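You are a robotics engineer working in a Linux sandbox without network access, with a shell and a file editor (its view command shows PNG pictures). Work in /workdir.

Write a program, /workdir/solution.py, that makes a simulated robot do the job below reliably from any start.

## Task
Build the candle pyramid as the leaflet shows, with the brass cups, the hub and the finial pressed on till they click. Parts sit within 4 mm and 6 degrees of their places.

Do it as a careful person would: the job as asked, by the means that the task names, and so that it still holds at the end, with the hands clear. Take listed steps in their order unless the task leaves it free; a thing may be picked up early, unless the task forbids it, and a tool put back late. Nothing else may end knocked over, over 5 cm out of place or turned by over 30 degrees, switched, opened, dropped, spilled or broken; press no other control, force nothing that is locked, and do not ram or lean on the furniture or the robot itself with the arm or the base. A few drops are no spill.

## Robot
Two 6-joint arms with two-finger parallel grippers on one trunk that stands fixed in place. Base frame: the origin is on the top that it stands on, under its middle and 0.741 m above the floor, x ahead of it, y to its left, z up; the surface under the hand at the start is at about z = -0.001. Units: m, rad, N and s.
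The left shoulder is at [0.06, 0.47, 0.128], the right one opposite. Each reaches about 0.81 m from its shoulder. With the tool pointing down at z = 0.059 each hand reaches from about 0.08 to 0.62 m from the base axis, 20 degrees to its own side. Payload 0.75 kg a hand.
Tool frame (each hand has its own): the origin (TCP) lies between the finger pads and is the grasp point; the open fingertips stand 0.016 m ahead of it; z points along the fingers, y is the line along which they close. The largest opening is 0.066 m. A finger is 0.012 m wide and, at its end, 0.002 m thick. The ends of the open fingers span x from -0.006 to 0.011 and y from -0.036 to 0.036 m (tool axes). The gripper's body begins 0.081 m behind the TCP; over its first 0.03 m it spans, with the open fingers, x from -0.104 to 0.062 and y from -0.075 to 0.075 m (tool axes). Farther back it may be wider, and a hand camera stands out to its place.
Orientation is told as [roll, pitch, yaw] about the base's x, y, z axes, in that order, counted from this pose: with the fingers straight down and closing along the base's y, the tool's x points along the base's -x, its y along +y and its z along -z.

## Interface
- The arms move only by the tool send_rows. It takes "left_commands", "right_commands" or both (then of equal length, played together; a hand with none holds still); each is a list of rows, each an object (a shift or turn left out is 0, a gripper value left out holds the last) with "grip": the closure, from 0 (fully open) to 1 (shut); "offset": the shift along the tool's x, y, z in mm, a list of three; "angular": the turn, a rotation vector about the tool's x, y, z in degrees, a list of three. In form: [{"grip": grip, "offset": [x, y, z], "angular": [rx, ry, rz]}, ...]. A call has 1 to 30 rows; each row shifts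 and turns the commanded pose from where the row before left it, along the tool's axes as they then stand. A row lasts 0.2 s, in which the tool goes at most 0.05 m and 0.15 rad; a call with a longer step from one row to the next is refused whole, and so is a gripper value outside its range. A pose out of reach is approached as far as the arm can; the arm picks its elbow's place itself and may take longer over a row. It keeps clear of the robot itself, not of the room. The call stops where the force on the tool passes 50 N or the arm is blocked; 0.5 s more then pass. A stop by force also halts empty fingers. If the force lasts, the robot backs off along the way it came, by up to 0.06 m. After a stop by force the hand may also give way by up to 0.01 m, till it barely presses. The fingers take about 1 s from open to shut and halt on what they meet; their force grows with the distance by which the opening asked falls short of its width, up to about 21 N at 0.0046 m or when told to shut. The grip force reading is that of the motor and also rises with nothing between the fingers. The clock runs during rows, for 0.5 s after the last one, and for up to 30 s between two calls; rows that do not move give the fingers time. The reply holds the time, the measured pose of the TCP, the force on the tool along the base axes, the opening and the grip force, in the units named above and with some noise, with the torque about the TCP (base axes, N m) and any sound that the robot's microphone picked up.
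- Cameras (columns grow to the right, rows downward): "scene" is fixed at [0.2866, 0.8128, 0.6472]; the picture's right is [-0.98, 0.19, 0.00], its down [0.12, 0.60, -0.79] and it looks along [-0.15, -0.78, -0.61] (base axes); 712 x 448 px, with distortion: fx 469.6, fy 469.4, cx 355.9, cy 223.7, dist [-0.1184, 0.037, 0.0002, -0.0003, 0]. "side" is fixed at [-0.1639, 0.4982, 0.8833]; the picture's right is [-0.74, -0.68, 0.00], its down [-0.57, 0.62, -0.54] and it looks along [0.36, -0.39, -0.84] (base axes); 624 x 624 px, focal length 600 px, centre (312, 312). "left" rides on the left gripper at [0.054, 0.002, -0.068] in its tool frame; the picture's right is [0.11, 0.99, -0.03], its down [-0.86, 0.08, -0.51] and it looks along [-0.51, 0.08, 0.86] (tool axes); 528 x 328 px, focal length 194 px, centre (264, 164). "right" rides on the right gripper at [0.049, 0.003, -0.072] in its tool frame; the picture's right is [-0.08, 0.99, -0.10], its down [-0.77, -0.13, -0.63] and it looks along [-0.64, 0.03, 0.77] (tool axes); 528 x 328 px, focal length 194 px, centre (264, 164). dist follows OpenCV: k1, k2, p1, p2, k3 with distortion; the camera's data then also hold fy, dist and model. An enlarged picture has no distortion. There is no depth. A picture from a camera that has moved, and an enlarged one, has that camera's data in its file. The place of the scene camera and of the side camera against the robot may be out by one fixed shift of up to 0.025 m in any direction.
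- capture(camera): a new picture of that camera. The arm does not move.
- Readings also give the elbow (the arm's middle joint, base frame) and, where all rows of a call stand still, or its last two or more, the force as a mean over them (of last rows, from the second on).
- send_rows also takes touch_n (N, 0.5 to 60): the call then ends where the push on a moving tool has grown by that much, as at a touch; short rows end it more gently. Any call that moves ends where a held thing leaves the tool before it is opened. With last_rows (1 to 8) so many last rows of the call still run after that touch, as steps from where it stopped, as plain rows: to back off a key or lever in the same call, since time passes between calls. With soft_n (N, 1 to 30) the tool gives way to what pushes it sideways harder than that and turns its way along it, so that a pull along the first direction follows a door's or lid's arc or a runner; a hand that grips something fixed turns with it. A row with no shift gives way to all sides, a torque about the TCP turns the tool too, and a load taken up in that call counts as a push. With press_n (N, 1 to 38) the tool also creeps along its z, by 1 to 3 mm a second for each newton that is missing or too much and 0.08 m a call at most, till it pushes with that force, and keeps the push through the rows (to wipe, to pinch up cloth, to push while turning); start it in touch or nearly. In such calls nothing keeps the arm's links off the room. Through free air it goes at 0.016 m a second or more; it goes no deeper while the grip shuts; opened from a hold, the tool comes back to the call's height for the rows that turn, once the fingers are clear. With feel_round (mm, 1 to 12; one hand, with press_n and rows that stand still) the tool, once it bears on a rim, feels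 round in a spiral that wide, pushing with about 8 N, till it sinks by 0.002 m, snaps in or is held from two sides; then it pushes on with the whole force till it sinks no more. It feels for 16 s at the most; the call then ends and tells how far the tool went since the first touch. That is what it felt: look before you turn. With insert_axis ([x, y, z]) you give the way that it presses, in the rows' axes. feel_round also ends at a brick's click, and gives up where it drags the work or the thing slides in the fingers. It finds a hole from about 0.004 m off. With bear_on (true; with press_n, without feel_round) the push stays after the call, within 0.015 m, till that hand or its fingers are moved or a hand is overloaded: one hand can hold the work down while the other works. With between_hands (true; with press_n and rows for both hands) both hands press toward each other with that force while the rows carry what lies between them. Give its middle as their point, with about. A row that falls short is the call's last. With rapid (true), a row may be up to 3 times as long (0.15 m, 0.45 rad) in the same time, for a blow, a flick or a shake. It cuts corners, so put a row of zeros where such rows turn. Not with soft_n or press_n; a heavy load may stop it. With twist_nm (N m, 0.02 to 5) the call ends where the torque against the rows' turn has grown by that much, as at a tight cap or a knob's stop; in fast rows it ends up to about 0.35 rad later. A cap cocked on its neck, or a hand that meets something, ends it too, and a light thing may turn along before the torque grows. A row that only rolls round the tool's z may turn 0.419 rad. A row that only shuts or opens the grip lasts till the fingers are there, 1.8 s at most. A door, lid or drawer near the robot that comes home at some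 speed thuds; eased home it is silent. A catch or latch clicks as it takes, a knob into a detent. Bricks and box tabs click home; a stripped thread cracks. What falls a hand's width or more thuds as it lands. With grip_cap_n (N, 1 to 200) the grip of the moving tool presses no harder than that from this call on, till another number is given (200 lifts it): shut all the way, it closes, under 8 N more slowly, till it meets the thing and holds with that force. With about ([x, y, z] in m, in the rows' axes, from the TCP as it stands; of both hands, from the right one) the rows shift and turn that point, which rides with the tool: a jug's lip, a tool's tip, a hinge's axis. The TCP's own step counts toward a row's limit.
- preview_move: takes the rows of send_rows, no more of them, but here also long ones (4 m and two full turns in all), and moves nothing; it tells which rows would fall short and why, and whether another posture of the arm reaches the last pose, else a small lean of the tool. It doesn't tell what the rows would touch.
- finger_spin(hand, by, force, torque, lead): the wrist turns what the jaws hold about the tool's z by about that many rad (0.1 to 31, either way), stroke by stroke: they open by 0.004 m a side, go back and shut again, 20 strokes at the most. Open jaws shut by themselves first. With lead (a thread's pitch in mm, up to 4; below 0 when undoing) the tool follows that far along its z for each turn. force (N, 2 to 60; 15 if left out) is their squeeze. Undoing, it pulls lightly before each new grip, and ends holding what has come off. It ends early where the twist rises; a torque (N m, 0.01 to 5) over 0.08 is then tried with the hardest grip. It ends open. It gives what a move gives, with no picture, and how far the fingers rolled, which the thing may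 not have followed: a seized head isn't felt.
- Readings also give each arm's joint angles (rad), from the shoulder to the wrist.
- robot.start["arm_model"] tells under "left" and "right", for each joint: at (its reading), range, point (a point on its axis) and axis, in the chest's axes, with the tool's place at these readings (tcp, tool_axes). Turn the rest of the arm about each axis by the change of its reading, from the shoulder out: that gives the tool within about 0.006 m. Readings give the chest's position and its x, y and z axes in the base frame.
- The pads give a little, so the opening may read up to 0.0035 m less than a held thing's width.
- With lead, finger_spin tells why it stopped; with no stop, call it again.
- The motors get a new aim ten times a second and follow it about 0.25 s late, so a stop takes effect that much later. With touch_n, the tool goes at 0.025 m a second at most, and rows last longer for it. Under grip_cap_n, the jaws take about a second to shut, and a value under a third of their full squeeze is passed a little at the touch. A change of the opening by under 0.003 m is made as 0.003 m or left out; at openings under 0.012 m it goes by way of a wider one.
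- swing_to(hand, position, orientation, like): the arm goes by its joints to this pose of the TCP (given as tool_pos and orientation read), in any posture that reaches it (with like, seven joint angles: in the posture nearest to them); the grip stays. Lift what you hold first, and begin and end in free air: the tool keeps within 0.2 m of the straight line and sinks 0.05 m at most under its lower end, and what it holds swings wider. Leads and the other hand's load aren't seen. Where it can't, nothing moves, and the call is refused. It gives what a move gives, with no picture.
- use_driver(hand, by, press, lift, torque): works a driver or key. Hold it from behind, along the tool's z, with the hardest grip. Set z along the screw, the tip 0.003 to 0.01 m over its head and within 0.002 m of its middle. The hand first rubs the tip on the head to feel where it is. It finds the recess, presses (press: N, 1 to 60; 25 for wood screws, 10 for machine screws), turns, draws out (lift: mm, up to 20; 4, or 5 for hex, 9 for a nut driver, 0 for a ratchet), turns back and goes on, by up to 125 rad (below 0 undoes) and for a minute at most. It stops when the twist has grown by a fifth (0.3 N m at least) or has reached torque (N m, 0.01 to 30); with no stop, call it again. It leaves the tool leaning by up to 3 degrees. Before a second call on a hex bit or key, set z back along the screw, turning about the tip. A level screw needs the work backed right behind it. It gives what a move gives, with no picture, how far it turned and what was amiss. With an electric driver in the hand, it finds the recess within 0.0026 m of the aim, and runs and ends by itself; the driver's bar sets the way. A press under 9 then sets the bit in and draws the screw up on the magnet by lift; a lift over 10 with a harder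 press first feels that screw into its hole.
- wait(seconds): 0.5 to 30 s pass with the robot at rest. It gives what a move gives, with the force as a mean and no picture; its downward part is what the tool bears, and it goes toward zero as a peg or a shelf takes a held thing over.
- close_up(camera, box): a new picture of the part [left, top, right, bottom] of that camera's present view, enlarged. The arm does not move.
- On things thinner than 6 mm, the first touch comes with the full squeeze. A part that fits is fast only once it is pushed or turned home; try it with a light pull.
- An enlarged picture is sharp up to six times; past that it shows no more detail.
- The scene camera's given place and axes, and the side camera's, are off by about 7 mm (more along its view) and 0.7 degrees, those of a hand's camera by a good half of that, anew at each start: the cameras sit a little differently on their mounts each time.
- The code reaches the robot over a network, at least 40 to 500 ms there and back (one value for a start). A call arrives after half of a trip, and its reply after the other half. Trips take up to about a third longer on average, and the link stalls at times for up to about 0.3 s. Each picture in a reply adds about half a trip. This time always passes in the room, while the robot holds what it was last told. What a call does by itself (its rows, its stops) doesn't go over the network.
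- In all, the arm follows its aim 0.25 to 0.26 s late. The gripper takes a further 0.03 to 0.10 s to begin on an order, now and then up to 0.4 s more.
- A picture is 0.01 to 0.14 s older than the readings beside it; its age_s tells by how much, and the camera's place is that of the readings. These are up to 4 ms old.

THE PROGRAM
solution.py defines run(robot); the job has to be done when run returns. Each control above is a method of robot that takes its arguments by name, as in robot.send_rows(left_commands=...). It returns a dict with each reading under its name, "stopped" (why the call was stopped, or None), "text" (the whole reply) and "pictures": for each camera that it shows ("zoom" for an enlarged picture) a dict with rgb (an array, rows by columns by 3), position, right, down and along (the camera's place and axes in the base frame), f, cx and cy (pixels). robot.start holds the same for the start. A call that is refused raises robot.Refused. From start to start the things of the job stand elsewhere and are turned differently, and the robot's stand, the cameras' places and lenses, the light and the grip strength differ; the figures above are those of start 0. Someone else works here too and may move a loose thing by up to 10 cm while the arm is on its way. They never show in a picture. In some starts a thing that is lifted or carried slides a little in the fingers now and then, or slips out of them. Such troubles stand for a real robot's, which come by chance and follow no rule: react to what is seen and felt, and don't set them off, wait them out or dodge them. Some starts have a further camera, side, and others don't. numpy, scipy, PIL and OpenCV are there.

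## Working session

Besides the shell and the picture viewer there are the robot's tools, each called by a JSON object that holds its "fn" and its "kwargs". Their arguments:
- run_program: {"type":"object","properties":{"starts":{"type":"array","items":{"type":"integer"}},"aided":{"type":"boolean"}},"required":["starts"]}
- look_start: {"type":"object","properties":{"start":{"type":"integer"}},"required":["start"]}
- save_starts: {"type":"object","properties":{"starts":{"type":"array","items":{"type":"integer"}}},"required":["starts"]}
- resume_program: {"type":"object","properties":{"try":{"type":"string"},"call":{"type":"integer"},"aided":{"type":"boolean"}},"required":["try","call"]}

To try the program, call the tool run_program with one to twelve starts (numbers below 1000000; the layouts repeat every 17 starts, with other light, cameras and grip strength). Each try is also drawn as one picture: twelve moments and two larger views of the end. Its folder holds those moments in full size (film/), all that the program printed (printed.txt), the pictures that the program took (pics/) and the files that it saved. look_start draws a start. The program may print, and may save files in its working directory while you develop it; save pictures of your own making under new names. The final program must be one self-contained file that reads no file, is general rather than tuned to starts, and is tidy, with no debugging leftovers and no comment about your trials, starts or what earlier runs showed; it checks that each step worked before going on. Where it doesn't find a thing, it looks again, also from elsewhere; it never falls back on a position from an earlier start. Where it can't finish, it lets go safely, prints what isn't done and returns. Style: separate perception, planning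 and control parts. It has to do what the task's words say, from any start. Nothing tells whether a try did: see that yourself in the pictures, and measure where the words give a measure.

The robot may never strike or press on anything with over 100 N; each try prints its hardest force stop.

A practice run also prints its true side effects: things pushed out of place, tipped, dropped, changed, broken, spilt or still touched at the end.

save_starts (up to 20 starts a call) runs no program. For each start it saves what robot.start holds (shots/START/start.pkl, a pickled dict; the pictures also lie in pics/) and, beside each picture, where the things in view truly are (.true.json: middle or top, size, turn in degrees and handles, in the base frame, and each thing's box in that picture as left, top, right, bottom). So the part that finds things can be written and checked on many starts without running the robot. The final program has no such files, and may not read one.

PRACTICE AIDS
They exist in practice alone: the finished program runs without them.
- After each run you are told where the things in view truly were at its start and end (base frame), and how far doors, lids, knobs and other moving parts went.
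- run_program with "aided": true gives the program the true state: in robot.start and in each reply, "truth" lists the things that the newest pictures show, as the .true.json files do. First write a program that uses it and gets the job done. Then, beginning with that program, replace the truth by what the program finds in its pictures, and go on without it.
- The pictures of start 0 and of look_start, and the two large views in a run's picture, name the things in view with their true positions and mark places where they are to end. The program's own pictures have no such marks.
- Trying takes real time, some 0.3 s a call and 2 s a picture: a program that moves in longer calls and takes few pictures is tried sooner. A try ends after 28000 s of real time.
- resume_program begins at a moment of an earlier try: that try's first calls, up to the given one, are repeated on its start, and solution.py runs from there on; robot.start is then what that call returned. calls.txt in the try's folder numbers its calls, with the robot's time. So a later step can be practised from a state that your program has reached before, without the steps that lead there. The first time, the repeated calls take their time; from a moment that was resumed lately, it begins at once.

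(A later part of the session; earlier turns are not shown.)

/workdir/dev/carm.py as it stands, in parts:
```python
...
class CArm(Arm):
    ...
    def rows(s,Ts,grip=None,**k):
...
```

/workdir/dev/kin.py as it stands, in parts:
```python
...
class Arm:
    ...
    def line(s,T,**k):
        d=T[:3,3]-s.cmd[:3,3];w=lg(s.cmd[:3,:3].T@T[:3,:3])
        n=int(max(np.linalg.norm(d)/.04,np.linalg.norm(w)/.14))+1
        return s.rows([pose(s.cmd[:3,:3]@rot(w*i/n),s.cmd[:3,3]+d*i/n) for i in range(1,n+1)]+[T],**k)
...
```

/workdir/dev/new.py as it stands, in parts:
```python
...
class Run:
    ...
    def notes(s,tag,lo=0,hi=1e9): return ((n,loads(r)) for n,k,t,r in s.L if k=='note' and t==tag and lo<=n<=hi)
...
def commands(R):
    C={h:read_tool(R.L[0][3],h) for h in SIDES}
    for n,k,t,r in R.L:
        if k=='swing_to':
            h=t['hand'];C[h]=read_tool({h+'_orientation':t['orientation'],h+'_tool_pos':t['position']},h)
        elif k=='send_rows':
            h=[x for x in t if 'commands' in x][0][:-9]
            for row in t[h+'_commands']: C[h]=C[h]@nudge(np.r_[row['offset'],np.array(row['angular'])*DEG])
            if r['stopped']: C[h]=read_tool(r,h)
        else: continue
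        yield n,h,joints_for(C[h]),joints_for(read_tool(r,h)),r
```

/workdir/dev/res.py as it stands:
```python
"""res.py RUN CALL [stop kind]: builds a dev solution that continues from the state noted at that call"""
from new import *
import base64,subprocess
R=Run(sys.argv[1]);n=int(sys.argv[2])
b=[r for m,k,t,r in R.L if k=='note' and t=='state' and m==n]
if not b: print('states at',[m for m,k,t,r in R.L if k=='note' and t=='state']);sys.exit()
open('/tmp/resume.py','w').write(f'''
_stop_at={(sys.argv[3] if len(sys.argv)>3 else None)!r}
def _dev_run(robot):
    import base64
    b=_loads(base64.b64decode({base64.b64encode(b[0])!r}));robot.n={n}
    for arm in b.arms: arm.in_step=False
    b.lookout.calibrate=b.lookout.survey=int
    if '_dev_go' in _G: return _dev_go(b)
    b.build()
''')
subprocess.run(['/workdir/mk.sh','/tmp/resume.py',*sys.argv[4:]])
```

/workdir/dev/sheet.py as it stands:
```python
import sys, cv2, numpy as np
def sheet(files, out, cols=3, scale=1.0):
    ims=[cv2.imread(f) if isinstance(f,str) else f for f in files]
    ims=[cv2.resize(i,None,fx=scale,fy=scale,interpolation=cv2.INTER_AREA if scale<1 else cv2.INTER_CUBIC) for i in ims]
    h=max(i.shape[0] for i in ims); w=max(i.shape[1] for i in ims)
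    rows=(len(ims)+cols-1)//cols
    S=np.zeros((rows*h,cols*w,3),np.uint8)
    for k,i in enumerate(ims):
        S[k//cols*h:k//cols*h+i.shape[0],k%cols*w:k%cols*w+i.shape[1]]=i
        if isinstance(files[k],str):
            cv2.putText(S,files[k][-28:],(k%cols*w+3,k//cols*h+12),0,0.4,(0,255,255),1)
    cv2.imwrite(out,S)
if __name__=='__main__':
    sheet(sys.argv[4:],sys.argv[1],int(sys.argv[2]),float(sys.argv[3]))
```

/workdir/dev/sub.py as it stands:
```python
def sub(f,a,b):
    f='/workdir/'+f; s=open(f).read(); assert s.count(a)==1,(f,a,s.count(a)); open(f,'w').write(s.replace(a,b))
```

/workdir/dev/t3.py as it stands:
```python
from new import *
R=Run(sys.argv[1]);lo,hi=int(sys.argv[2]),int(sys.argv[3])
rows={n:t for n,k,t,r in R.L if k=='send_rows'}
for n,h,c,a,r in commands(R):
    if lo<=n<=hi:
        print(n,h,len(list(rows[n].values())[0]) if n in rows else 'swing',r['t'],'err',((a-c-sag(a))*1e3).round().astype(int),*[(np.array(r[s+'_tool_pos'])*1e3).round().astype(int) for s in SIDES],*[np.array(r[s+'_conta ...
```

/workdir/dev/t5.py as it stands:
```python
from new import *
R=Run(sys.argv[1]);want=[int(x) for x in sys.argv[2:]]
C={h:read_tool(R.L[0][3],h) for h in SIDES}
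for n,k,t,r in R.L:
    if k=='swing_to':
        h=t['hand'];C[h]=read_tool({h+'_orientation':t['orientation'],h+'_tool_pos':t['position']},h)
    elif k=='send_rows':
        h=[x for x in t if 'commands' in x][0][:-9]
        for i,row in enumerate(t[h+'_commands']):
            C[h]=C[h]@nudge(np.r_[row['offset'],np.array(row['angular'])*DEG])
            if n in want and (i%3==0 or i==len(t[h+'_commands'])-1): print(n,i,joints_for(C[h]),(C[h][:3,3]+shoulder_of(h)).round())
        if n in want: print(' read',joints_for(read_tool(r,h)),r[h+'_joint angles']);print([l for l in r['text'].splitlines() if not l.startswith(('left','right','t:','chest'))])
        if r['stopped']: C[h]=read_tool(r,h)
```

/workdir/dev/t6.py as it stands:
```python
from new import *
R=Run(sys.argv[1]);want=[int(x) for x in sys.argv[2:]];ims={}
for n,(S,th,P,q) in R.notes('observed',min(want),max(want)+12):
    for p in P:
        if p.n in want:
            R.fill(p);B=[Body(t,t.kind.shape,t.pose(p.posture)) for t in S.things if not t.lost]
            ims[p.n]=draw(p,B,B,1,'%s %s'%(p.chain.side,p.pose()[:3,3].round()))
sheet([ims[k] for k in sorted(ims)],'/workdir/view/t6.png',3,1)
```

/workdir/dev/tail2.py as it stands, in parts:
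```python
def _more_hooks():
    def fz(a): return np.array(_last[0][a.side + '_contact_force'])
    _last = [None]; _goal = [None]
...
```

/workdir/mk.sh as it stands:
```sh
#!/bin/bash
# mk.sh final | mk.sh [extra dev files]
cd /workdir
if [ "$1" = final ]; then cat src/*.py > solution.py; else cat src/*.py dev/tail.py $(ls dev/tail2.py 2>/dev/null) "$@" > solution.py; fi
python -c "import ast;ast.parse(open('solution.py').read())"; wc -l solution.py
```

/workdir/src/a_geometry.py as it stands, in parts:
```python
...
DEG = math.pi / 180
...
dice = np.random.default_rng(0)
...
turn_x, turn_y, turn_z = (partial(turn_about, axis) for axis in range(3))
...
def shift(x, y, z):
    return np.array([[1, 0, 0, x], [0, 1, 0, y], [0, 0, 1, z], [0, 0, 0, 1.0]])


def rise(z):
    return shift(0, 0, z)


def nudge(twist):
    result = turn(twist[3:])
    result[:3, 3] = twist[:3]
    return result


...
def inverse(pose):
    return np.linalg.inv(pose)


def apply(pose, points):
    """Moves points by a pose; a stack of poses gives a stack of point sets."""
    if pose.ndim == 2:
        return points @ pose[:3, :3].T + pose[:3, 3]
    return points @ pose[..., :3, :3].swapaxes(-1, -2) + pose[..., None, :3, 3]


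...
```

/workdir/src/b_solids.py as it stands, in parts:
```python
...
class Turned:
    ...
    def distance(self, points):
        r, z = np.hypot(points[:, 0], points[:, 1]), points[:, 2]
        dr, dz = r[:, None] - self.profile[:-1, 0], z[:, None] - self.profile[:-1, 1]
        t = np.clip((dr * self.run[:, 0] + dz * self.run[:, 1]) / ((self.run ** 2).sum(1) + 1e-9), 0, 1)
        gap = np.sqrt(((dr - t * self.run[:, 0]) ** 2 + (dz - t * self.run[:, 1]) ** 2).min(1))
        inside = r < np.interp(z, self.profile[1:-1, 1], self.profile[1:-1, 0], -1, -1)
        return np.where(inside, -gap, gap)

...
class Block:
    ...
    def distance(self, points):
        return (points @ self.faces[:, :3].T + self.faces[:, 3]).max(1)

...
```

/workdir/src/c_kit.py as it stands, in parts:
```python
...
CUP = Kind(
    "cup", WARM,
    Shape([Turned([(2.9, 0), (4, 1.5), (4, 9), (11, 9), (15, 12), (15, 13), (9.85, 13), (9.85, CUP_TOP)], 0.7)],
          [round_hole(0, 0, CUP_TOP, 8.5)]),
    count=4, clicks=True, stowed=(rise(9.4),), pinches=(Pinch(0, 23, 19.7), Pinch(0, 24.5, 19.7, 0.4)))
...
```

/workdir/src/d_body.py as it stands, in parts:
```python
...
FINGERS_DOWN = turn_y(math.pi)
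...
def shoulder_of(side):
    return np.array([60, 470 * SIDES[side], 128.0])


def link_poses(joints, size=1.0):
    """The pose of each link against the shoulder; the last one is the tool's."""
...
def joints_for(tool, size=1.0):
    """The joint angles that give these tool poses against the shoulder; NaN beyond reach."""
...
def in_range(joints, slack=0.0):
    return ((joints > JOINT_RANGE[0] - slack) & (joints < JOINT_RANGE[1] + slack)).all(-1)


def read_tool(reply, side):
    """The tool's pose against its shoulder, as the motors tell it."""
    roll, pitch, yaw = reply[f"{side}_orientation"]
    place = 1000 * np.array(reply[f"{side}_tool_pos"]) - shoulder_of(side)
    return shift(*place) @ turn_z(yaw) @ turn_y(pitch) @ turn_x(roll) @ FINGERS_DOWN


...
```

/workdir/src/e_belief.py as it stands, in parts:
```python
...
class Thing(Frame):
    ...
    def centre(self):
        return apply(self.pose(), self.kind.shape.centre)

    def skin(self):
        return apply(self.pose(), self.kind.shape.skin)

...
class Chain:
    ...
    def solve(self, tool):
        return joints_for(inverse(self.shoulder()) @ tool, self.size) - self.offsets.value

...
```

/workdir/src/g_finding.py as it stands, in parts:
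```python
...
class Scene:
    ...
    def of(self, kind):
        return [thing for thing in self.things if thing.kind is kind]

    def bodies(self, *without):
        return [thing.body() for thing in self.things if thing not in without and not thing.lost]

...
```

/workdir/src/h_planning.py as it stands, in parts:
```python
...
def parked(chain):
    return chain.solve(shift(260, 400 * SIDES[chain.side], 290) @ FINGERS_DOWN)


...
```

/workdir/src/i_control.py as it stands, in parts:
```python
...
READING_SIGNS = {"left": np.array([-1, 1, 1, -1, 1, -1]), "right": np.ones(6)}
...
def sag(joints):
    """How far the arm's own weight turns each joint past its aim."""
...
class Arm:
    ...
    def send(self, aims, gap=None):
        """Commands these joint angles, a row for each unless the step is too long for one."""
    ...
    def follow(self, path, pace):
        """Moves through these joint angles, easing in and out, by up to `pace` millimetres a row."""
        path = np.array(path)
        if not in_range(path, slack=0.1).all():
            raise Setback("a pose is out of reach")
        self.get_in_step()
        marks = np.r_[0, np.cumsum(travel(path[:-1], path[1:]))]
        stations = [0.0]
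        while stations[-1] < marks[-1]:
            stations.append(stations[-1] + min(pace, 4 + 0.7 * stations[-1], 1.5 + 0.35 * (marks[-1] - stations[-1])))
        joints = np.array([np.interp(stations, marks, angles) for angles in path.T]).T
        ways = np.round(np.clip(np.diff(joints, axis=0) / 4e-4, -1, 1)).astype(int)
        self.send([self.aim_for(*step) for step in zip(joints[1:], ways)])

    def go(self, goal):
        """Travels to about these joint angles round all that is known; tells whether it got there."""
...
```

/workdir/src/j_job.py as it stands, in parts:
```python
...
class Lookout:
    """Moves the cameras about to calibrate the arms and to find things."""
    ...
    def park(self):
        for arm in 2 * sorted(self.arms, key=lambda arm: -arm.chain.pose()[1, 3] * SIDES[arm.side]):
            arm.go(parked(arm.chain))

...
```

```bash
cd /workdir/dev && grep "finds cup" ../runs/015_start24/debug.txt | head -2; python - <<'E'
from new import *
R=Run('016_start24')
for n,k,t,r in R.L:
    if k=='send_rows' and n in(539,): print(repr(r['heard']),[l for l in r['text'].splitlines() if not l.startswith(('left','right','t:','chest'))])
E
python t6.py 016_start24 609 612 616 624 627 605; awk '/edge/ && ($2>=482 && $2<=490 || $2>=519 && $2<=534|| $2>=574 && $2<=592)' ../runs/016_start24/debug.txt | sed 's/  */ /g' | cut -c1-150
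```

```text
   finds cup 111 [(248, 358, 21, 2), (82, 199, 13, 3), (132, 328, 13, 4), (165, 220, 10, 61)]
   finds cup 511 []
'snap' ['heard: snap']
 edge 484 0.0 [-0.2 1.1 -8.3] -> [-0.3 0.1 -7.2] [ 0.1 0. -0.2] cmd [ 0 -2 -2 0 4 0] did [0 0 3 0 0 0] F [0 1 0]
 edge 485 0.0 [-0.3 0.1 -7.2] -> [-0.3 0.1 -7.2] [ 0.1 0. -0.2] cmd [ 0 1 3 0 -5 0] did [0 0 0 0 0 0] F [0 0 0]
 edge 486 2.0 [-0.3 0.1 -7.2] -> [ 0. -0.9 -4.4] [ 0.1 -0. -0.1] cmd [0 3 3 0 0 0] did [ 0 -1 11 -1 -10 2] F [ 1 -2 1]
 edge 487 0.0 [ 0. -0.9 -4.4] -> [-0. -0.8 -2.6] [ 0.2 0. -0.1] cmd [ 0 -5 9 -3 -14 0] did [ 0 0 6 1 -9 -1] F [ 0 -2 0]
 edge 488 0.0 [-0. -0.8 -2.6] -> [-0. -0.5 -2.6] [ 0.3 0.1 -0.1] cmd [ 0 0 6 1 -8 0] did [ 0 1 -1 1 0 -1] F [-1 2 0]
 edge 489 2.0 [-0. -0.5 -2.6] -> [ 0.1 -1.9 -0.5] [ 0.1 0.1 -0.1] cmd [0 5 1 0 4 0] did [ 0 -2 10 1 -6 -1] F [-1 2 0]
 edge 520 0.0 [-0.3 -1.4 -3.2] -> [ 1.5 1.4 -0.8] [ 0.1 0. -0.4] cmd [ 0 3 0 -5 6 0] did [ 0 -1 11 -3 -1 -1] F [ 0 -1 0]
 edge 521 0.0 [ 1.5 1.4 -0.8] -> [-0.2 0.2 1.1] [-0.1 0.2 -0.2] cmd [ 0 0 0 0 -14 0] did [-1 5 -2 0 -9 0] F [-1 -1 1]
 edge 522 0.0 [-0.2 0.2 -7.4] -> [-1. -0.8 -6.5] [-0.2 0.5 -0.1] cmd [ 0 5 8 6 -6 -9] did [ 1 1 0 -1 -7 1] F [1 0 1]
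 edge 523 0.0 [-1. -0.8 -6.5] -> [-0.9 -0.2 -5.5] [-0.2 0.5 -0. ] cmd [ 0 2 0 -1 -1 1] did [-1 -1 5 1 -4 -1] F [1 1 1]
 edge 524 0.0 [-0.9 -0.2 -5.5] -> [-0.6 -0. -4.9] [-0.2 0.5 -0. ] cmd [ 0 -1 5 3 -6 -1] did [ 0 0 3 0 -2 -1] F [ 0 -1 3]
 edge 525 2.0 [-0.6 -0. -4.9] -> [-0.7 -0.7 -4. ] [-0.4 0.5 -0.1] cmd [ 0 3 5 -1 -4 -1] did [ 0 2 1 3 -4 -4] F [1 0 4]
 edge 526 0.0 [-0.7 -0.7 -4. ] -> [-0.6 -0.7 -4. ] [-0.4 0.5 -0.1] cmd [ 0 -2 -1 2 -2 -4] did [0 0 0 0 0 0] F [ 0 -2 4]
 edge 527 2.0 [-0.6 -0.7 -4. ] -> [-0.6 -0.9 -3.8] [-0.5 0.6 -0.1] cmd [ 0 3 3 -2 -1 0] did [ 0 -1 2 1 -3 -1] F [ 0 -1 6]
 edge 528 4.0 [-0.6 -0.9 -3.8] -> [-0.2 -0.8 -3.2] [-0.6 0.4 -0.2] cmd [ 0 3 4 -2 -3 0] did [-1 1 0 2 1 -4] F [-1 -1 7]
 edge 529 6.0 [-0.2 -0.8 -3.2] -> [ 0. -0.8 -1.6] [-0.6 0.5 -0.2] cmd [ 0 5 2 -4 -1 -4] did [ 0 2 3 1 -5 -3] F [ 0 2 10]
 edge 530 4.0 [ 0. -0.8 -1.6] -> [-0. -0.7 -1.6] [-0.6 0.6 -0.2] cmd [ 0 -2 1 2 -6 -3] did [ 0 -2 2 -1 -3 0] F [-2 -1 8]
 edge 531 6.0 [-0. -0.7 -1.6] -> [-0. -0.7 -1.6] [-0.6 0.6 -0.3] cmd [ 0 2 4 -2 -3 0] did [ 0 0 -1 0 1 -2] F [ 0 0 11]
 edge 532 0.0 [ -0. -0.7 -11.6] -> [ -0.1 -0.8 -11.4] [-0.6 0.6 -0.3] cmd [ 0 -6 -4 5 -4 -5] did [ 0 1 -1 0 0 0] F [ 0 0 10]
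 edge 533 2.0 [ -0.1 -0.8 -11.4] -> [ -0.2 -0.8 -11.4] [-0.6 0.6 -0.3] cmd [ 0 0 -1 -2 6 3] did [ 0 0 0 -1 0 1] F [ 0 0 10]
 edge 534 4.0 [ -0.2 -0.8 -11.4] -> [ -0.2 -0.8 -11.3] [-0.7 0.7 -0.3] cmd [ 0 3 2 -2 0 1] did [ 0 -1 3 1 -3 -1] F [-1 -2 8]
 edge 575 0.0 [-1.3 0.1 -4.6] -> [-0.9 -0.2 -4.1] [ 0.5 0.2 -0.2] cmd [ 0 -1 0 -7 0 0] did [ 1 -1 3 -2 -1 2] F [ 0 -1 0]
 edge 576 0.0 [-0.9 -0.2 -4.1] -> [-0.6 -0.5 -0.5] [ 0.2 -0. -0.2] cmd [ 0 3 0 -2 -7 0] did [ 0 8 -3 0 1 0] F [-2 3 1]
 edge 577 0.0 [-0.6 -0.5 -0.5] -> [-0.6 -0.5 -0.5] [ 0.2 -0. -0.2] cmd [ 0 0 0 -1 0 0] did [0 0 0 0 0 0] F [-1 3 0]
 edge 578 0.0 [-0.6 -0.5 -0.5] -> [0.5 1. 0. ] [ 0.5 -0.3 -0.4] cmd [ 0 0 0 -2 0 0] did [ 0 0 3 -8 -5 0] F [-2 2 0]
 edge 579 0.0 [0.5 1. 0. ] -> [-0.3 -0.2 0.4] [ 0.2 -0.1 -0.3] cmd [0 0 0 8 2 0] did [ 0 -1 1 7 0 -1] F [-2 2 1]
 edge 580 0.0 [-0.3 -0.2 -8.1] -> [-1. 0.8 -6.5] [ 0.5 0.1 -0.2] cmd [ 0 2 13 0 -11 3] did [ 0 2 2 -1 -8 5] F [0 0 0]
 edge 581 0.0 [-1. 0.8 -6.5] -> [-1.1 0.9 -5.7] [ 0.6 0.1 -0.2] cmd [ 0 2 1 -6 -2 5] did [ 0 1 2 0 -3 1] F [ 1 -1 1]
 edge 582 0.0 [-1.1 0.9 -5.7] -> [-0.3 0.7 -5. ] [ 0.5 -0.1 -0.2] cmd [0 0 2 0 0 1] did [ 0 2 0 -2 2 1] F [ 2 -1 3]
 edge 583 2.0 [-0.3 0.7 -5. ] -> [-0.2 0.9 -4.3] [ 0.6 -0.1 -0.2] cmd [ 0 5 2 7 -4 1] did [ 0 -1 4 -1 -5 2] F [-3 2 3]
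 edge 584 4.0 [-0.2 0.9 -4.3] -> [-0.1 0.5 -3.1] [ 0.6 -0. -0.2] cmd [ 0 3 6 2 -5 2] did [ 0 0 5 0 -4 2] F [ 2 -2 8]
 edge 585 2.0 [-0.1 0.5 -3.1] -> [ 0.1 0.3 -2.1] [ 0.6 -0. -0.1] cmd [ 0 -4 3 -2 -7 1] did [ 0 0 3 0 -3 3] F [ 2 -2 9]
 edge 586 0.0 [ 0.1 0.3 -2.1] -> [ 0.1 0.4 -2.1] [ 0.6 -0. -0.1] cmd [ 0 -4 1 -2 -2 3] did [ 0 0 -1 0 0 0] F [1 2 6]
 edge 587 2.0 [ 0.1 0.4 -2.1] -> [ 0.1 0.4 -2.1] [ 0.6 -0. -0.1] cmd [0 4 1 2 0 0] did [0 0 0 0 0 0] F [0 0 7]
 edge 588 4.0 [ 0.1 0.4 -2.1] -> [ 0.1 0.4 -2.1] [ 0.7 -0. 0. ] cmd [ 0 4 2 2 -1 0] did [ 0 -1 2 -1 -2 2] F [0 1 8]
 edge 589 6.0 [ 0.1 0.4 -2.1] -> [ 0.1 0.6 -1.4] [ 0.9 -0. 0.1] cmd [ 0 2 5 2 -3 3] did [ 1 0 3 -3 -4 4] F [ 3 0 12]
 edge 590 0.0 [ 0.1 0.6 -11.4] -> [ 0.1 0.7 -11.4] [ 1. -0. 0.2] cmd [ 0 -9 1 -8 -6 6] did [ 0 -1 2 0 -2 3] F [0 0 8]
 edge 591 2.0 [ 0.1 0.7 -11.4] -> [ 0.1 0.7 -11.4] [1. 0. 0.2] cmd [0 0 0 2 4 1] did [ 0 -1 2 0 -2 0] F [ 3 -1 10]
 edge 592 4.0 [ 0.1 0.7 -11.4] -> [ 0.1 0.7 -11.3] [1. 0. 0.3] cmd [ 0 3 4 1 -2 1] did [ 0 1 -1 0 1 2] F [ 3 -1 11]
```

View /workdir/view/t6.png

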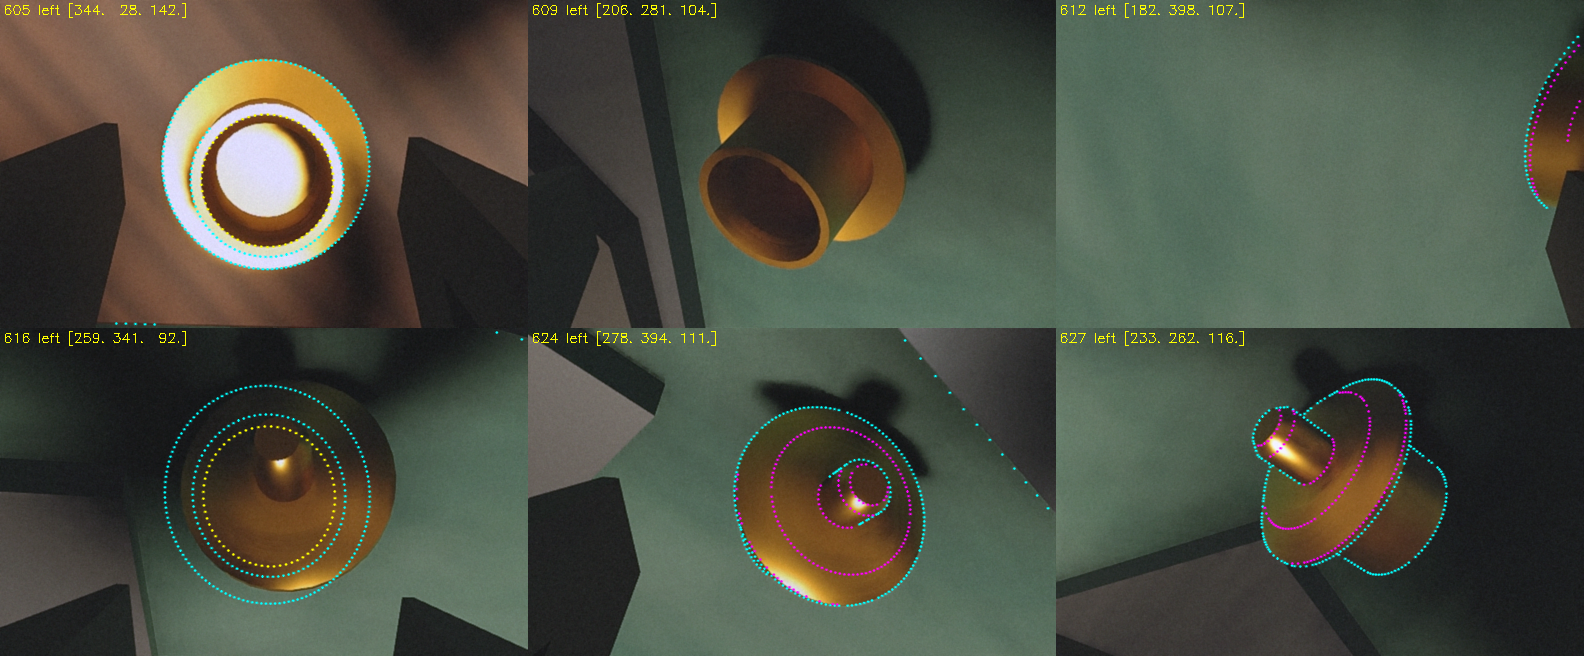

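```bash
cd /workdir/dev && python t3.py 016_start24 606 615 | cut -c1-120; python t5.py 016_start24 610 611; python - <<'E'
from new import *
R=Run('016_start24');n,B=list(R.notes('state',605,605))[0];S=B.scene;c=S.chains[0]
print([t.centre().round() for t in S.of(CUP)]);cup=[t for t in S.of(CUP) if abs(t.centre()[0]-132)<5][0]
for n,k,t,r in R.L:
    if k=='swing_to': C=read_tool({'left_orientation':t['orientation'],'left_tool_pos':t['position']},'left')
    elif k=='send_rows' and n==611:
        o=[]
        for row in t['left_commands']:
            C=C@nudge(np.r_[row['offset'],np.array(row['angular'])*DEG])
            o.append(min(sh.distance(apply(inverse(p),cup.skin())).min() for _,sh,p in c.bodies(joints_for(C),66)))
        print(np.round(o))
E
grep -h "cup" ../shots/*/pics/*scene.true.json | head -3; ls ../shots/0 ../shots/0/pics
```

```text
606 left 30 1225.1 err [  5  11  -9  -4   2 -12] [253 130 152] [ 263 -392  286] [ 3 -4  0] [1 0 0]  []
607 left 28 1231.4 err [  2  -7 -10   3   5  -2] [150 301  44] [ 263 -392  286] [0 0 2] [1 1 1]  []
608 left 3 1233.2 err [ 2 -5 -9  3  5  0] [149 301  44] [ 263 -392  286] [1 0 1] [1 1 1]  []
610 left swing 1234.4 err [ 2  1 -1  0  3  3] [150 302  44] [ 263 -392  286] [0 1 0] [1 1 0]  []
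611 left 22 1239.4 err [-5  7 -6  4 -1  5] [147 346  47] [ 263 -392  286] [ 1 -1 -1] [0 0 0]  []
613 left swing 1242.4 err [ 2 -1  1 -1  0  3] [147 346  47] [ 263 -392  286] [0 1 0] [1 0 1]  []
614 left 21 1247.2 err [ 1 -7  0  0  0 -9] [185 344  46] [ 263 -392  286] [0 0 0] [2 0 0]  []
615 left 3 1248.9 err [ 1 -7  1 -2 -1  1] [185 344  45] [ 263 -392  286] [0 0 1] [1 1 0]  []
611 0 [-1.1  -0.05  2.34  0.03  1.25  1.94] [150. 301.  48.]
611 3 [-1.04 -0.07  2.37 -0.01  1.24  1.88] [151. 309.  48.]
611 6 [-0.92 -0.11  2.42 -0.09  1.23  1.76] [150. 322.  48.]
611 9 [-0.82 -0.15  2.46 -0.16  1.22  1.66] [149. 330.  48.]
611 12 [-0.72 -0.18  2.5  -0.22  1.2   1.56] [148. 337.  48.]
611 15 [-0.61 -0.22  2.54 -0.3   1.19  1.46] [148. 342.  49.]
611 18 [-0.56 -0.24  2.56 -0.33  1.18  1.4 ] [148. 344.  50.]
611 21 [-0.54 -0.25  2.57 -0.34  1.18  1.38] [148. 345.  50.]
 read [-0.55 -0.23  2.57 -0.34  1.18  1.39] [0.546, -0.234, 0.0, 2.571, 0.335, 1.18, -1.391]
[]
[array([311., -68.,  21.]), array([358.,  35.,  21.]), array([132., 328.,  13.]), array([165., 220.,  10.])]
[18. 18. 18. 18. 18. 19. 19. 20. 21. 20. 19. 18. 18. 18. 19. 19. 19. 19. 19. 20. 20. 20.]
{"time_s": 0.0, "things": [{"name": "pyramid base", "centre": [0.394, 0.059, 0.03], "size": [0.203, 0.203, 0.062], "yaw": 122.0, "tilt": 0, "foot_top_z": [-0.001, 0.061], "box": [177, 219, 285, 291]}, {"name": "turntable", "centre": [0.38, 0.367, 0.087], "size": [0.081, 0.081, 0.14], "yaw": 88.0, "tilt": 0, "foot_top_z": [0.017, 0.157], "box": [211, 312, 265, 397]}, {"name": "turned pillar", "centre": [0.408, 0.422, 0.072], "size": [0.015, 0.015, 0.134], "yaw": -36.0, "tilt": 0, "foot_top_z": [0.005, 0.139], "box": [196, 354, 223, 412]}, {"name": "turned pillar", "centre": [0.417, 0.254, 0.072], "size": [0.015, 0.015, 0.134],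 "yaw": 3.0, "tilt": 0, "foot_top_z": [0.005, 0.139], "box": [198, 269, 221, 326]}, {"name": "cross beam", "centre": [0.207, -0.161, 0.005], "size": [0.141, 0.021, 0.012], "yaw": 85.0, "tilt": 0, "foot_top_z": [-0.001, 0.011], "box": [306, 171, 316, 206]}, {"name": "slim red candle", "centre": [0.297, 0.416, 0.04], "size": [0.014, 0.014, 0.073], "yaw": 99.0, "tilt": 0, "foot_top_z": [0.004, 0.077], "box": [287, 369, 298, 398]}, {"name": "slim red candle", "centre": [0.3, 0.36, 0.04], "size": [0.014, 0.014, 0.073], "yaw": 123.0, "tilt": 0, "foot_top_z": [0.004, 0.077], "box": [281, 338, 293, 368]}, {"name": "slim red candle", "centre": [0.303, 0.304, 0.04], "size": [0.014, 0.014, 0.073], "yaw": -135.0, "tilt": 0, "foot_top_z": [0.004, 0.077], "box": [277, 311, 288, 339]}, {"name": "slim red candle", "centre": [0.306, 0.248, 0.04], "size": [0.014, 0.014, 0.073], "yaw": -129.0, "tilt": 0, "foot_top_z": [0.004, 0.077], "box": [274, 287, 284, 315]}, {"name": "wooden vane", "centre": [0.394, -0.13, 0.035], "size": [0.094, 0.037, 0.029], "yaw": 91.0, "tilt": 4, "foot_top_z": [0.017, 0.052], "box": [224, 178, 240, 205]}, {"name": "wooden vane", "centre": [0.397, -0.25, 0.035], "size": [0.094, 0.037, 0.029], "yaw": -89.0, "tilt": 4, "foot_top_z": [0.017, 0.052], "box": [225, 156, 236, 176]}, {"name": "wooden vane", "centre": [0.445, -0.129, 0.035], "size": [0.094, 0.037, 0.029], "yaw": 91.0, "tilt": 4, "foot_top_z": [0.017, 0.052], "box": [202, 179, 217, 209]}, {"name": "wooden vane", "centre": [0.448, -0.248, 0.035], "size": [0.094, 0.037, 0.029], "yaw": -89.0, "tilt": 4, "foot_top_z": [0.017, 0.052], "box": [204, 157, 221, 179]}, {"name": "wooden vane", "centre": [0.497, -0.128, 0.035], "size": [0.094, 0.037, 0.029], "yaw": 91.0, "tilt": 4, "foot_top_z": [0.017, 0.052], "box":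 [180, 182, 194, 212]}, {"name": "wooden vane", "centre": [0.499, -0.247, 0.035], "size": [0.094, 0.037, 0.029], "yaw": -89.0, "tilt": 4, "foot_top_z": [0.017, 0.052], "box": [185, 160, 200, 181]}, {"name": "brass candle cup", "centre": [0.237, 0.413, 0.021], "size": [0.029, 0.029, 0.026], "yaw": -44.0, "tilt": 0, "foot_top_z": [0.008, 0.034], "box": [323, 374, 343, 393]}]}
{"time_s": 0.0, "things": [{"name": "pyramid base", "centre": [0.333, 0.013, 0.031], "size": [0.22, 0.22, 0.067], "yaw": -97.0, "tilt": 0, "foot_top_z": [-0.002, 0.065], "box": [205, 212, 334, 305]}, {"name": "turntable", "centre": [0.411, 0.293, 0.093], "size": [0.088, 0.088, 0.152], "yaw": -86.0, "tilt": 0, "foot_top_z": [0.017, 0.169], "box": [224, 306, 291, 414]}, {"name": "turned pillar", "centre": [0.418, 0.362, 0.077], "size": [0.017, 0.017, 0.146], "yaw": -173.0, "tilt": 0, "foot_top_z": [0.004, 0.15], "box": [248, 362, 272, 436]}, {"name": "turned pillar", "centre": [0.41, 0.179, 0.077], "size": [0.017, 0.017, 0.146], "yaw": -74.0, "tilt": 0, "foot_top_z": [0.004, 0.15], "box": [227, 258, 247, 331]}, {"name": "cross beam", "centre": [0.136, -0.143, 0.004], "size": [0.153, 0.023, 0.013], "yaw": -92.0, "tilt": 0, "foot_top_z": [-0.002, 0.01], "box": [327, 170, 360, 214]}, {"name": "slim red candle", "centre": [0.297, 0.367, 0.042], "size": [0.015, 0.015, 0.079], "yaw": -148.0, "tilt": 0, "foot_top_z": [0.003, 0.082], "box": [350, 376, 363, 413]}, {"name": "slim red candle", "centre": [0.295, 0.306, 0.042], "size": [0.015, 0.015, 0.079], "yaw": -78.0, "tilt": 0, "foot_top_z": [0.003, 0.082], "box": [337, 340, 348, 377]}, {"name": "slim red candle", "centre": [0.292, 0.245, 0.042], "size": [0.015, 0.015, 0.079], "yaw": 99.0, "tilt": 0, "foot_top_z": [0.003, 0.082], "box": [325, 309, 336, 343]}, {"name":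 "slim red candle", "centre": [0.289, 0.184, 0.042], "size": [0.015, 0.015, 0.079], "yaw": 149.0, "tilt": 0, "foot_top_z": [0.003, 0.082], "box": [314, 279, 325, 314]}, {"name": "wooden vane", "centre": [0.337, -0.186, 0.036], "size": [0.102, 0.04, 0.031], "yaw": 88.0, "tilt": 4, "foot_top_z": [0.018, 0.055], "box": [237, 166, 256, 201]}, {"name": "wooden vane", "centre": [0.331, -0.316, 0.036], "size": [0.102, 0.04, 0.031], "yaw": -92.0, "tilt": 4, "foot_top_z": [0.018, 0.055], "box": [223, 141, 239, 166]}, {"name": "wooden vane", "centre": [0.393, -0.189, 0.036], "size": [0.102, 0.04, 0.031], "yaw": 88.0, "tilt": 4, "foot_top_z": [0.018, 0.055], "box": [209, 170, 228, 206]}, {"name": "wooden vane", "centre": [0.387, -0.319, 0.036], "size": [0.102, 0.04, 0.031], "yaw": -92.0, "tilt": 4, "foot_top_z": [0.018, 0.055], "box": [199, 144, 218, 170]}, {"name": "wooden vane", "centre": [0.448, -0.191, 0.036], "size": [0.102, 0.04, 0.031], "yaw": 88.0, "tilt": 4, "foot_top_z": [0.018, 0.055], "box": [180, 174, 199, 211]}, {"name": "wooden vane", "centre": [0.443, -0.321, 0.036], "size": [0.102, 0.04, 0.031], "yaw": -92.0, "tilt": 4, "foot_top_z": [0.018, 0.055], "box": [174, 148, 193, 174]}, {"name": "brass candle cup", "centre": [0.232, 0.37, 0.021], "size": [0.032, 0.032, 0.028], "yaw": 97.0, "tilt": 0, "foot_top_z": [0.007, 0.036], "box": [390, 380, 415, 404]}]}
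{"time_s": 0.0, "things": [{"name": "pyramid base", "centre": [0.405, 0.039, 0.029], "size": [0.207, 0.207, 0.063], "yaw": 75.0, "tilt": 0, "foot_top_z": [-0.002, 0.061], "box": [382, 167, 483, 242]}, {"name": "turntable", "centre": [0.457, 0.274, 0.087], "size": [0.083, 0.083, 0.143], "yaw": -159.0, "tilt": 0, "foot_top_z": [0.015, 0.158], "box": [355, 113, 390, 154]}, {"name": "turned pillar", "centre": [0.487, 0.368, 0.072], "size": [0.016, 0.016, 0.137], "yaw": -123.0, "tilt": 0, "foot_top_z": [0.003, 0.141], "box": [351, 80, 357, 126]}, {"name": "turned pillar", "centre": [0.461, 0.198, 0.072], "size": [0.016, 0.016, 0.137], "yaw": -178.0, "tilt": 0, "foot_top_z": [0.003, 0.141], "box": [393, 110, 402, 159]}, {"name": "cross beam", "centre": [0.107, -0.098, 0.016], "size": [0.144, 0.022, 0.012], "yaw": 125.0, "tilt": 14, "foot_top_z": [-0.002, 0.034], "box": [344, 308, 428, 327]}, {"name": "slim red candle", "centre": [0.374, 0.385, 0.04], "size": [0.014, 0.014, 0.074], "yaw": 103.0, "tilt": 0, "foot_top_z": [0.002, 0.077], "box": [314, 118, 320, 141]}, {"name": "slim red candle", "centre": [0.366, 0.328, 0.04], "size": [0.014, 0.014, 0.074], "yaw": -39.0, "tilt": 0, "foot_top_z": [0.002, 0.077], "box": [327, 129, 333, 153]}, {"name": "slim red candle", "centre": [0.358, 0.272, 0.04], "size": [0.014, 0.014, 0.074], "yaw": 14.0, "tilt": 0, "foot_top_z": [0.002, 0.077], "box": [340, 140, 347, 164]}, {"name": "slim red candle", "centre": [0.349, 0.215, 0.04], "size": [0.014, 0.014, 0.074], "yaw": 5.0, "tilt": 0, "foot_top_z": [0.002, 0.077], "box": [355, 152, 362, 176]}, {"name": "wooden vane", "centre": [0.287, -0.16, 0.034], "size": [0.096, 0.038, 0.029], "yaw": 90.0, "tilt": 4, "foot_top_z": [0.016, 0.051], "box": [453, 258, 501, 290]}, {"name": "wooden vane", "centre":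 [0.286, -0.282, 0.034], "size": [0.096, 0.038, 0.029], "yaw": -90.0, "tilt": 4, "foot_top_z": [0.016, 0.051], "box": [509, 291, 564, 336]}, {"name": "wooden vane", "centre": [0.339, -0.16, 0.034], "size": [0.096, 0.038, 0.029], "yaw": 90.0, "tilt": 4, "foot_top_z": [0.016, 0.051], "box": [469, 244, 517, 274]}, {"name": "wooden vane", "centre": [0.338, -0.282, 0.034], "size": [0.096, 0.038, 0.029], "yaw": -90.0, "tilt": 4, "foot_top_z": [0.016, 0.051], "box": [526, 276, 579, 318]}, {"name": "wooden vane", "centre": [0.391, -0.16, 0.034], "size": [0.096, 0.038, 0.029], "yaw": 90.0, "tilt": 4, "foot_top_z": [0.016, 0.051], "box": [485, 231, 532, 259]}, {"name": "wooden vane", "centre": [0.39, -0.283, 0.034], "size": [0.096, 0.038, 0.029], "yaw": -90.0, "tilt": 4, "foot_top_z": [0.016, 0.051], "box": [540, 260, 592, 301]}, {"name": "brass candle cup", "centre": [0.126, 0.298, 0.011], "size": [0.03, 0.03, 0.027], "yaw": -148.0, "tilt": 0, "foot_top_z": [-0.002, 0.024], "box": [251, 198, 264, 210]}]}
../shots/0:
pics
start.pkl

../shots/0/pics:
000_left.json
000_left.png
000_left.true.json
000_right.json
000_right.png
000_right.true.json
000_scene.json
000_scene.png
000_scene.true.json
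000_side.json
000_side.png
000_side.true.json
```

```bash
cd /workdir/dev && cat > t7.py <<'E'
from new import *
D=[]
for name in sys.argv[1:]:
    R=Run(name);rows={n:t for n,k,t,r in R.L if k=='send_rows'};last={}
    for n,h,c,a,r in commands(R):
        d=np.delete(r[h+'_joint angles'],2)*READING_SIGNS[h]
        if h in last and n in rows and len(list(rows[n].values())[0])==3 and abs(r[h+'_contact_force'][2])<2.5 and abs(last[h][3])<2.5 and abs(c+sag(a)-d).max()<.028:
            D.append((c+sag(a)-last[h][1],d-last[h][1],c-last[h][0],a))
        last[h]=(c,d,a,r[h+'_contact_force'][2])
D=np.array(D);print(len(D));ims=[]
for j in range(6):
    im=np.full((300,500,3),255,'u1')
    for v in range(-25,26,5):
        cv2.line(im,(250+v*10,0),(250+v*10,300),(220,220,220) if v else (0,0,0));cv2.line(im,(0,150+v*10),(500,150+v*10),(220,220,220) if v else (0,0,0))
    cv2.line(im,(100,300),(400,0),(150,150,150))
    for e,m,dc,a in D:
        cv2.circle(im,(int(250+e[j]*1e4),int(150-m[j]*1e4+dice.normal()*2)),2,(0,0,255) if abs(dc[j])<.001 else (255,0,0) if a[2]<1.6 else (0,160,0),-1)
    cv2.putText(im,f'q{j+1}',(5,15),0,.5,(0,0,0));ims.append(im)
sheet(ims,'/workdir/view/t7.png',3,1)
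E
python t7.py 015_start24 015_start22 016_start24
```

```text
360
```

View /workdir/view/t7.png

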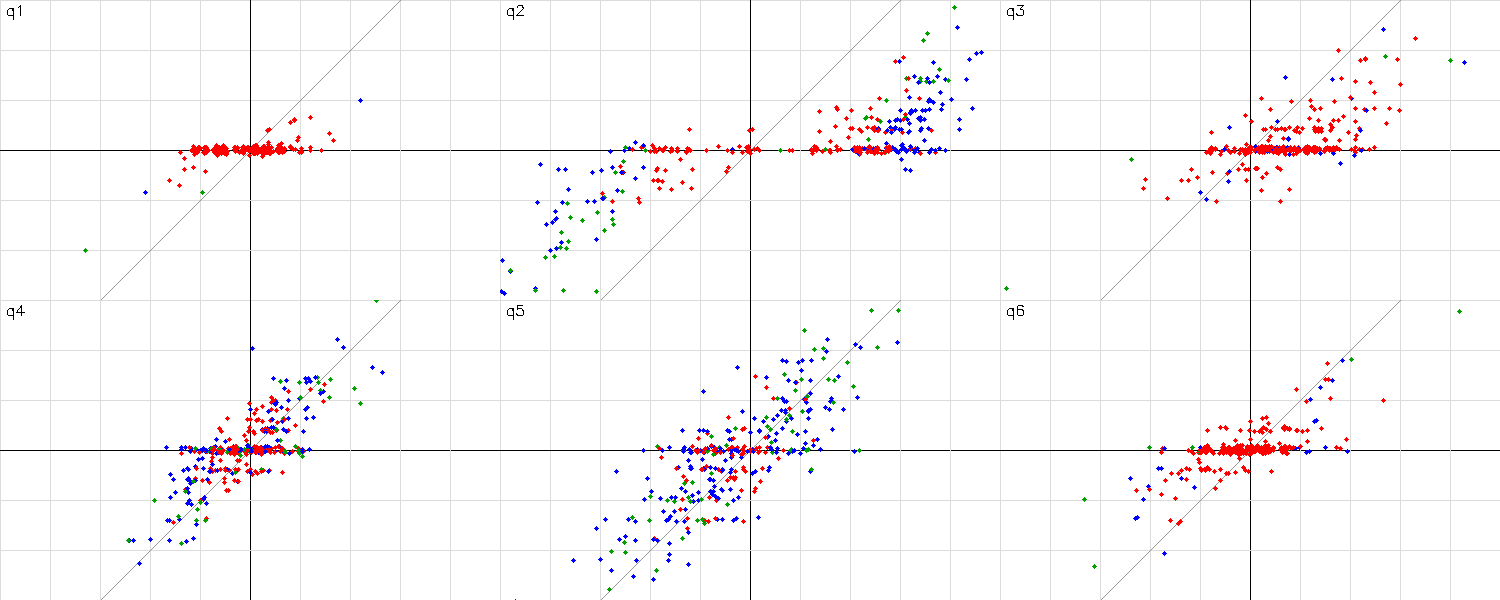

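```bash
cd /workdir && cat > dev/exp7.py <<'E'

def _dev_run(robot):
    L=Lookout(robot);arm=L.arms[0];c=arm.chain;L.arms[1].go(parked(L.arms[1].chain))
    q0=c.solve(shift(330,40,330)@turn_z(-1.0)@turn_y(-.35)@FINGERS_DOWN);print('q0',q0);arm.follow([c.joints,q0],30)
    last=[None];t=arm.take
    def take(r): last[0]=r;t(r)
    arm.take=take
    def rd(): return np.delete(last[0]['left_joint angles'],2)*READING_SIGNS['left']
    def swing(aim):
        arm.command=link_poses(aim)[-1]
        arm.take(robot.swing_to(hand='left',position=((arm.command[:3,3]+shoulder_of('left'))/1000).tolist(),orientation=Rotation.from_matrix((arm.command@FINGERS_DOWN)[:3,:3]).as_euler('xyz').tolist(),like=np.insert(aim*READING_SIGNS['left'],2,0).tolist()))
    def rows(n,hold): return lambda aim: arm.send(list(np.linspace(joints_for(arm.command),aim,n+1)[1:])+[aim]*hold)
    def dither(aim):
        d=np.array([4,9,7,4,4,4])*1e-3;arm.send([aim+d*k for k in (1.3,-1.1,.9,-.7,.5,-.3,0)])
    for name,f in (('rows2',rows(2,1)),('swing',swing),('rows8',rows(8,1)),('dither',dither)):
        base=q0-sag(q0);swing(base);g=np.random.default_rng(1);E=[];T=[]
        for i in range(16):
            aim=base+np.r_[0,0,0,g.uniform(-8,8,2)*1e-3,0];f(aim);E.append(rd()-aim-sag(q0));T.append((link_poses(c.joints)[-1]-link_poses(aim+sag(q0))[-1])[:3,3])
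        print(name,'wrist mean',np.mean(E,0)*1e3,'sd',np.std(E,0)*1e3,'tcp sd',np.std(T,0));E=[];T=[]
        for i in range(20):
            q=joints_for(rise(-2.5*i)@link_poses(q0)[-1]);f(q-sag(q));E.append(rd()-q);T.append((link_poses(c.joints)[-1]-link_poses(q)[-1])[:3,3])
        print(name,'down  mean',np.mean(E[5:],0)*1e3,'sd',np.std(E[5:],0)*1e3,'tcp',np.mean(T[5:],0),'sd',np.std(T[5:],0))
E
./mk.sh dev/exp7.py
```

```text
2056 solution.py
```

{"fn": "run_program", "kwargs": {"starts": [24]}}

```text
start 24: the program ran to its end; ended at 5 s after 2 calls; force stops 0; side effects: none; picture: runs/017_start24/film.png
truly, at the start (base frame, m): pyramid base middle [0.287, 0.011, 0.026], turned -114.0 degrees; turntable middle [0.408, 0.262, 0.084], turned -115.0 degrees; turned pillar middle [0.421, 0.328, 0.069], turned -94.0 degrees; turned pillar middle [0.39, 0.158, 0.069], turned -64.0 degrees; cross beam middle [0.03, -0.223, 0.009], turned -157.0 degrees; slim red candle middle [0.309, 0.349, 0.036], turned 46.0 degrees; slim red candle middle [0.298, 0.292, 0.036], turned -155.0 degrees; slim red candle middle [0.288, 0.235, 0.036], turned 65.0 degrees; slim red candle middle [0.278, 0.178, 0.036], turned -5.0 degrees; wooden vane middle [0.251, -0.179, 0.03], turned 88.0 degrees; wooden vane middle [0.246, -0.302, 0.03], turned -92.0 degrees; wooden vane middle [0.304, -0.181, 0.03], turned 88.0 degrees; wooden vane middle [0.299, -0.304, 0.03], turned -92.0 degrees; wooden vane middle [0.357, -0.183, 0.03], turned 88.0 degrees; wooden vane middle [0.352, -0.306, 0.03], turned -92.0 degrees; brass candle cup middle [0.248, 0.36, 0.016], turned 66.0 degrees
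truly, at the end (base frame, m): pyramid base middle [0.287, 0.011, 0.026], turned -114.0 degrees; turntable middle [0.408, 0.262, 0.084], turned -115.0 degrees; turned pillar middle [0.421, 0.328, 0.069], turned -94.0 degrees; turned pillar middle [0.39, 0.158, 0.069], turned -64.0 degrees; cross beam middle [0.03, -0.223, 0.009], turned -157.0 degrees; slim red candle middle [0.309, 0.349, 0.036], turned 46.0 degrees; slim red candle middle [0.298, 0.292, 0.036], turned -155.0 degrees; slim red candle middle [0.288, 0.235, 0.036], turned 65.0 degrees; slim red candle middle [0.278, 0.178, 0.036], turned -5.0 degrees; wooden vane middle [0.251, -0.179, 0.03], turned 88.0 degrees; wooden vane middle [0.246, -0.302, 0.03], turned -92.0 degrees; wooden vane middle [0.304, -0.181, 0.03], turned 88.0 degrees; wooden vane middle [0.299, -0.304, 0.03], turned -92.0 degrees; wooden vane middle [0.357, -0.183, 0.03], turned 88.0 degrees; wooden vane middle [0.352, -0.306, 0.03], turned -92.0 degrees; brass candle cup middle [0.248, 0.36, 0.016], turned 66.0 degrees
q0 [-1.01  0.4   0.69  0.    1.69 -0.01]
CRASH ~~~~~~~~~~^^^^^^^^^^^^^^^^^^
  File "solution.py", line 1474, in follow
    raise Setback("a pose is out of reach")
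<run_path>.Setback: a pose is out of reach
calls 2 cpu 0
```

```bash
cd /workdir/dev && python - <<'E'
from sub import sub
sub('src/i_control.py','if not in_range(path, slack=0.1).all():','if not (np.isfinite(path).all() and in_range(path[-1], slack=0.1)):')
sub('dev/exp7.py','shift(330,40,330)','shift(330,40,250)')
sub('dev/exp7.py','turn_y(-.35)','turn_y(-.25)')
E
cd .. && ./mk.sh dev/exp7.py; head -3 runs/017_start24/calls.txt
```

```text
2056 solution.py
1 0.8 s swing_to
2 5.1 s send_rows
```

{"fn": "resume_program", "kwargs": {"try": "017_start24", "call": 0}}

```text
refused: call: 1 to 2 in that try
```

{"fn": "resume_program", "kwargs": {"try": "017_start24", "call": 1}}

```text
start 24: the program ran to its end; ended at 1 s after 0 calls; force stops 0; side effects: none; picture: runs/018_start24/film.png
truly, at the start (base frame, m): pyramid base middle [0.287, 0.011, 0.026], turned -114.0 degrees; turntable middle [0.408, 0.262, 0.084], turned -115.0 degrees; turned pillar middle [0.421, 0.328, 0.069], turned -94.0 degrees; turned pillar middle [0.39, 0.158, 0.069], turned -64.0 degrees; cross beam middle [0.03, -0.223, 0.009], turned -157.0 degrees; slim red candle middle [0.309, 0.349, 0.036], turned 46.0 degrees; slim red candle middle [0.298, 0.292, 0.036], turned -155.0 degrees; slim red candle middle [0.288, 0.235, 0.036], turned 65.0 degrees; slim red candle middle [0.278, 0.178, 0.036], turned -5.0 degrees; wooden vane middle [0.251, -0.179, 0.03], turned 88.0 degrees; wooden vane middle [0.246, -0.302, 0.03], turned -92.0 degrees; wooden vane middle [0.304, -0.181, 0.03], turned 88.0 degrees; wooden vane middle [0.299, -0.304, 0.03], turned -92.0 degrees; wooden vane middle [0.357, -0.183, 0.03], turned 88.0 degrees; wooden vane middle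 [0.352, -0.306, 0.03], turned -92.0 degrees; brass candle cup middle [0.248, 0.36, 0.016], turned 66.0 degrees
truly, at the end (base frame, m): pyramid base middle [0.287, 0.011, 0.026], turned -114.0 degrees; turntable middle [0.408, 0.262, 0.084], turned -115.0 degrees; turned pillar middle [0.421, 0.328, 0.069], turned -94.0 degrees; turned pillar middle [0.39, 0.158, 0.069], turned -64.0 degrees; cross beam middle [0.03, -0.223, 0.009], turned -157.0 degrees; slim red candle middle [0.309, 0.349, 0.036], turned 46.0 degrees; slim red candle middle [0.298, 0.292, 0.036], turned -155.0 degrees; slim red candle middle [0.288, 0.235, 0.036], turned 65.0 degrees; slim red candle middle [0.278, 0.178, 0.036], turned -5.0 degrees; wooden vane middle [0.251, -0.179, 0.03], turned 88.0 degrees; wooden vane middle [0.246, -0.302, 0.03], turned -92.0 degrees; wooden vane middle [0.304, -0.181, 0.03], turned 88.0 degrees; wooden vane middle [0.299, -0.304, 0.03], turned -92.0 degrees; wooden vane middle [0.357, -0.183, 0.03], turned 88.0 degrees; wooden vane middle [0.352, -0.306, 0.03], turned -92.0 degrees; brass candle cup middle [0.248, 0.36, 0.016], turned 66.0 degrees
CRASH 684, in __init__
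    self.lens, self.gain = start["pictures"][side], np.ones(3, np.float32)
                           ~~~~~~~~~~~~~~~~~^^^^^^
KeyError: 'left'
calls 0 cpu 0
```

```bash
cd /workdir/dev && python - <<'E'
from sub import sub
sub('dev/exp7.py','''def _dev_run(robot):
    L=Lookout(robot);''','''def _dev_go(b):
    robot=_robot;L=b.lookout;L.park();''')
sub('dev/exp7.py','shift(330,40,250)','shift(380,70,250)')
sub('dev/exp7.py','turn_z(-1.0)','turn_z(-0.9)')
E
python res.py 015_start24 460 none dev/exp7.py
```

```text
2065 solution.py
```

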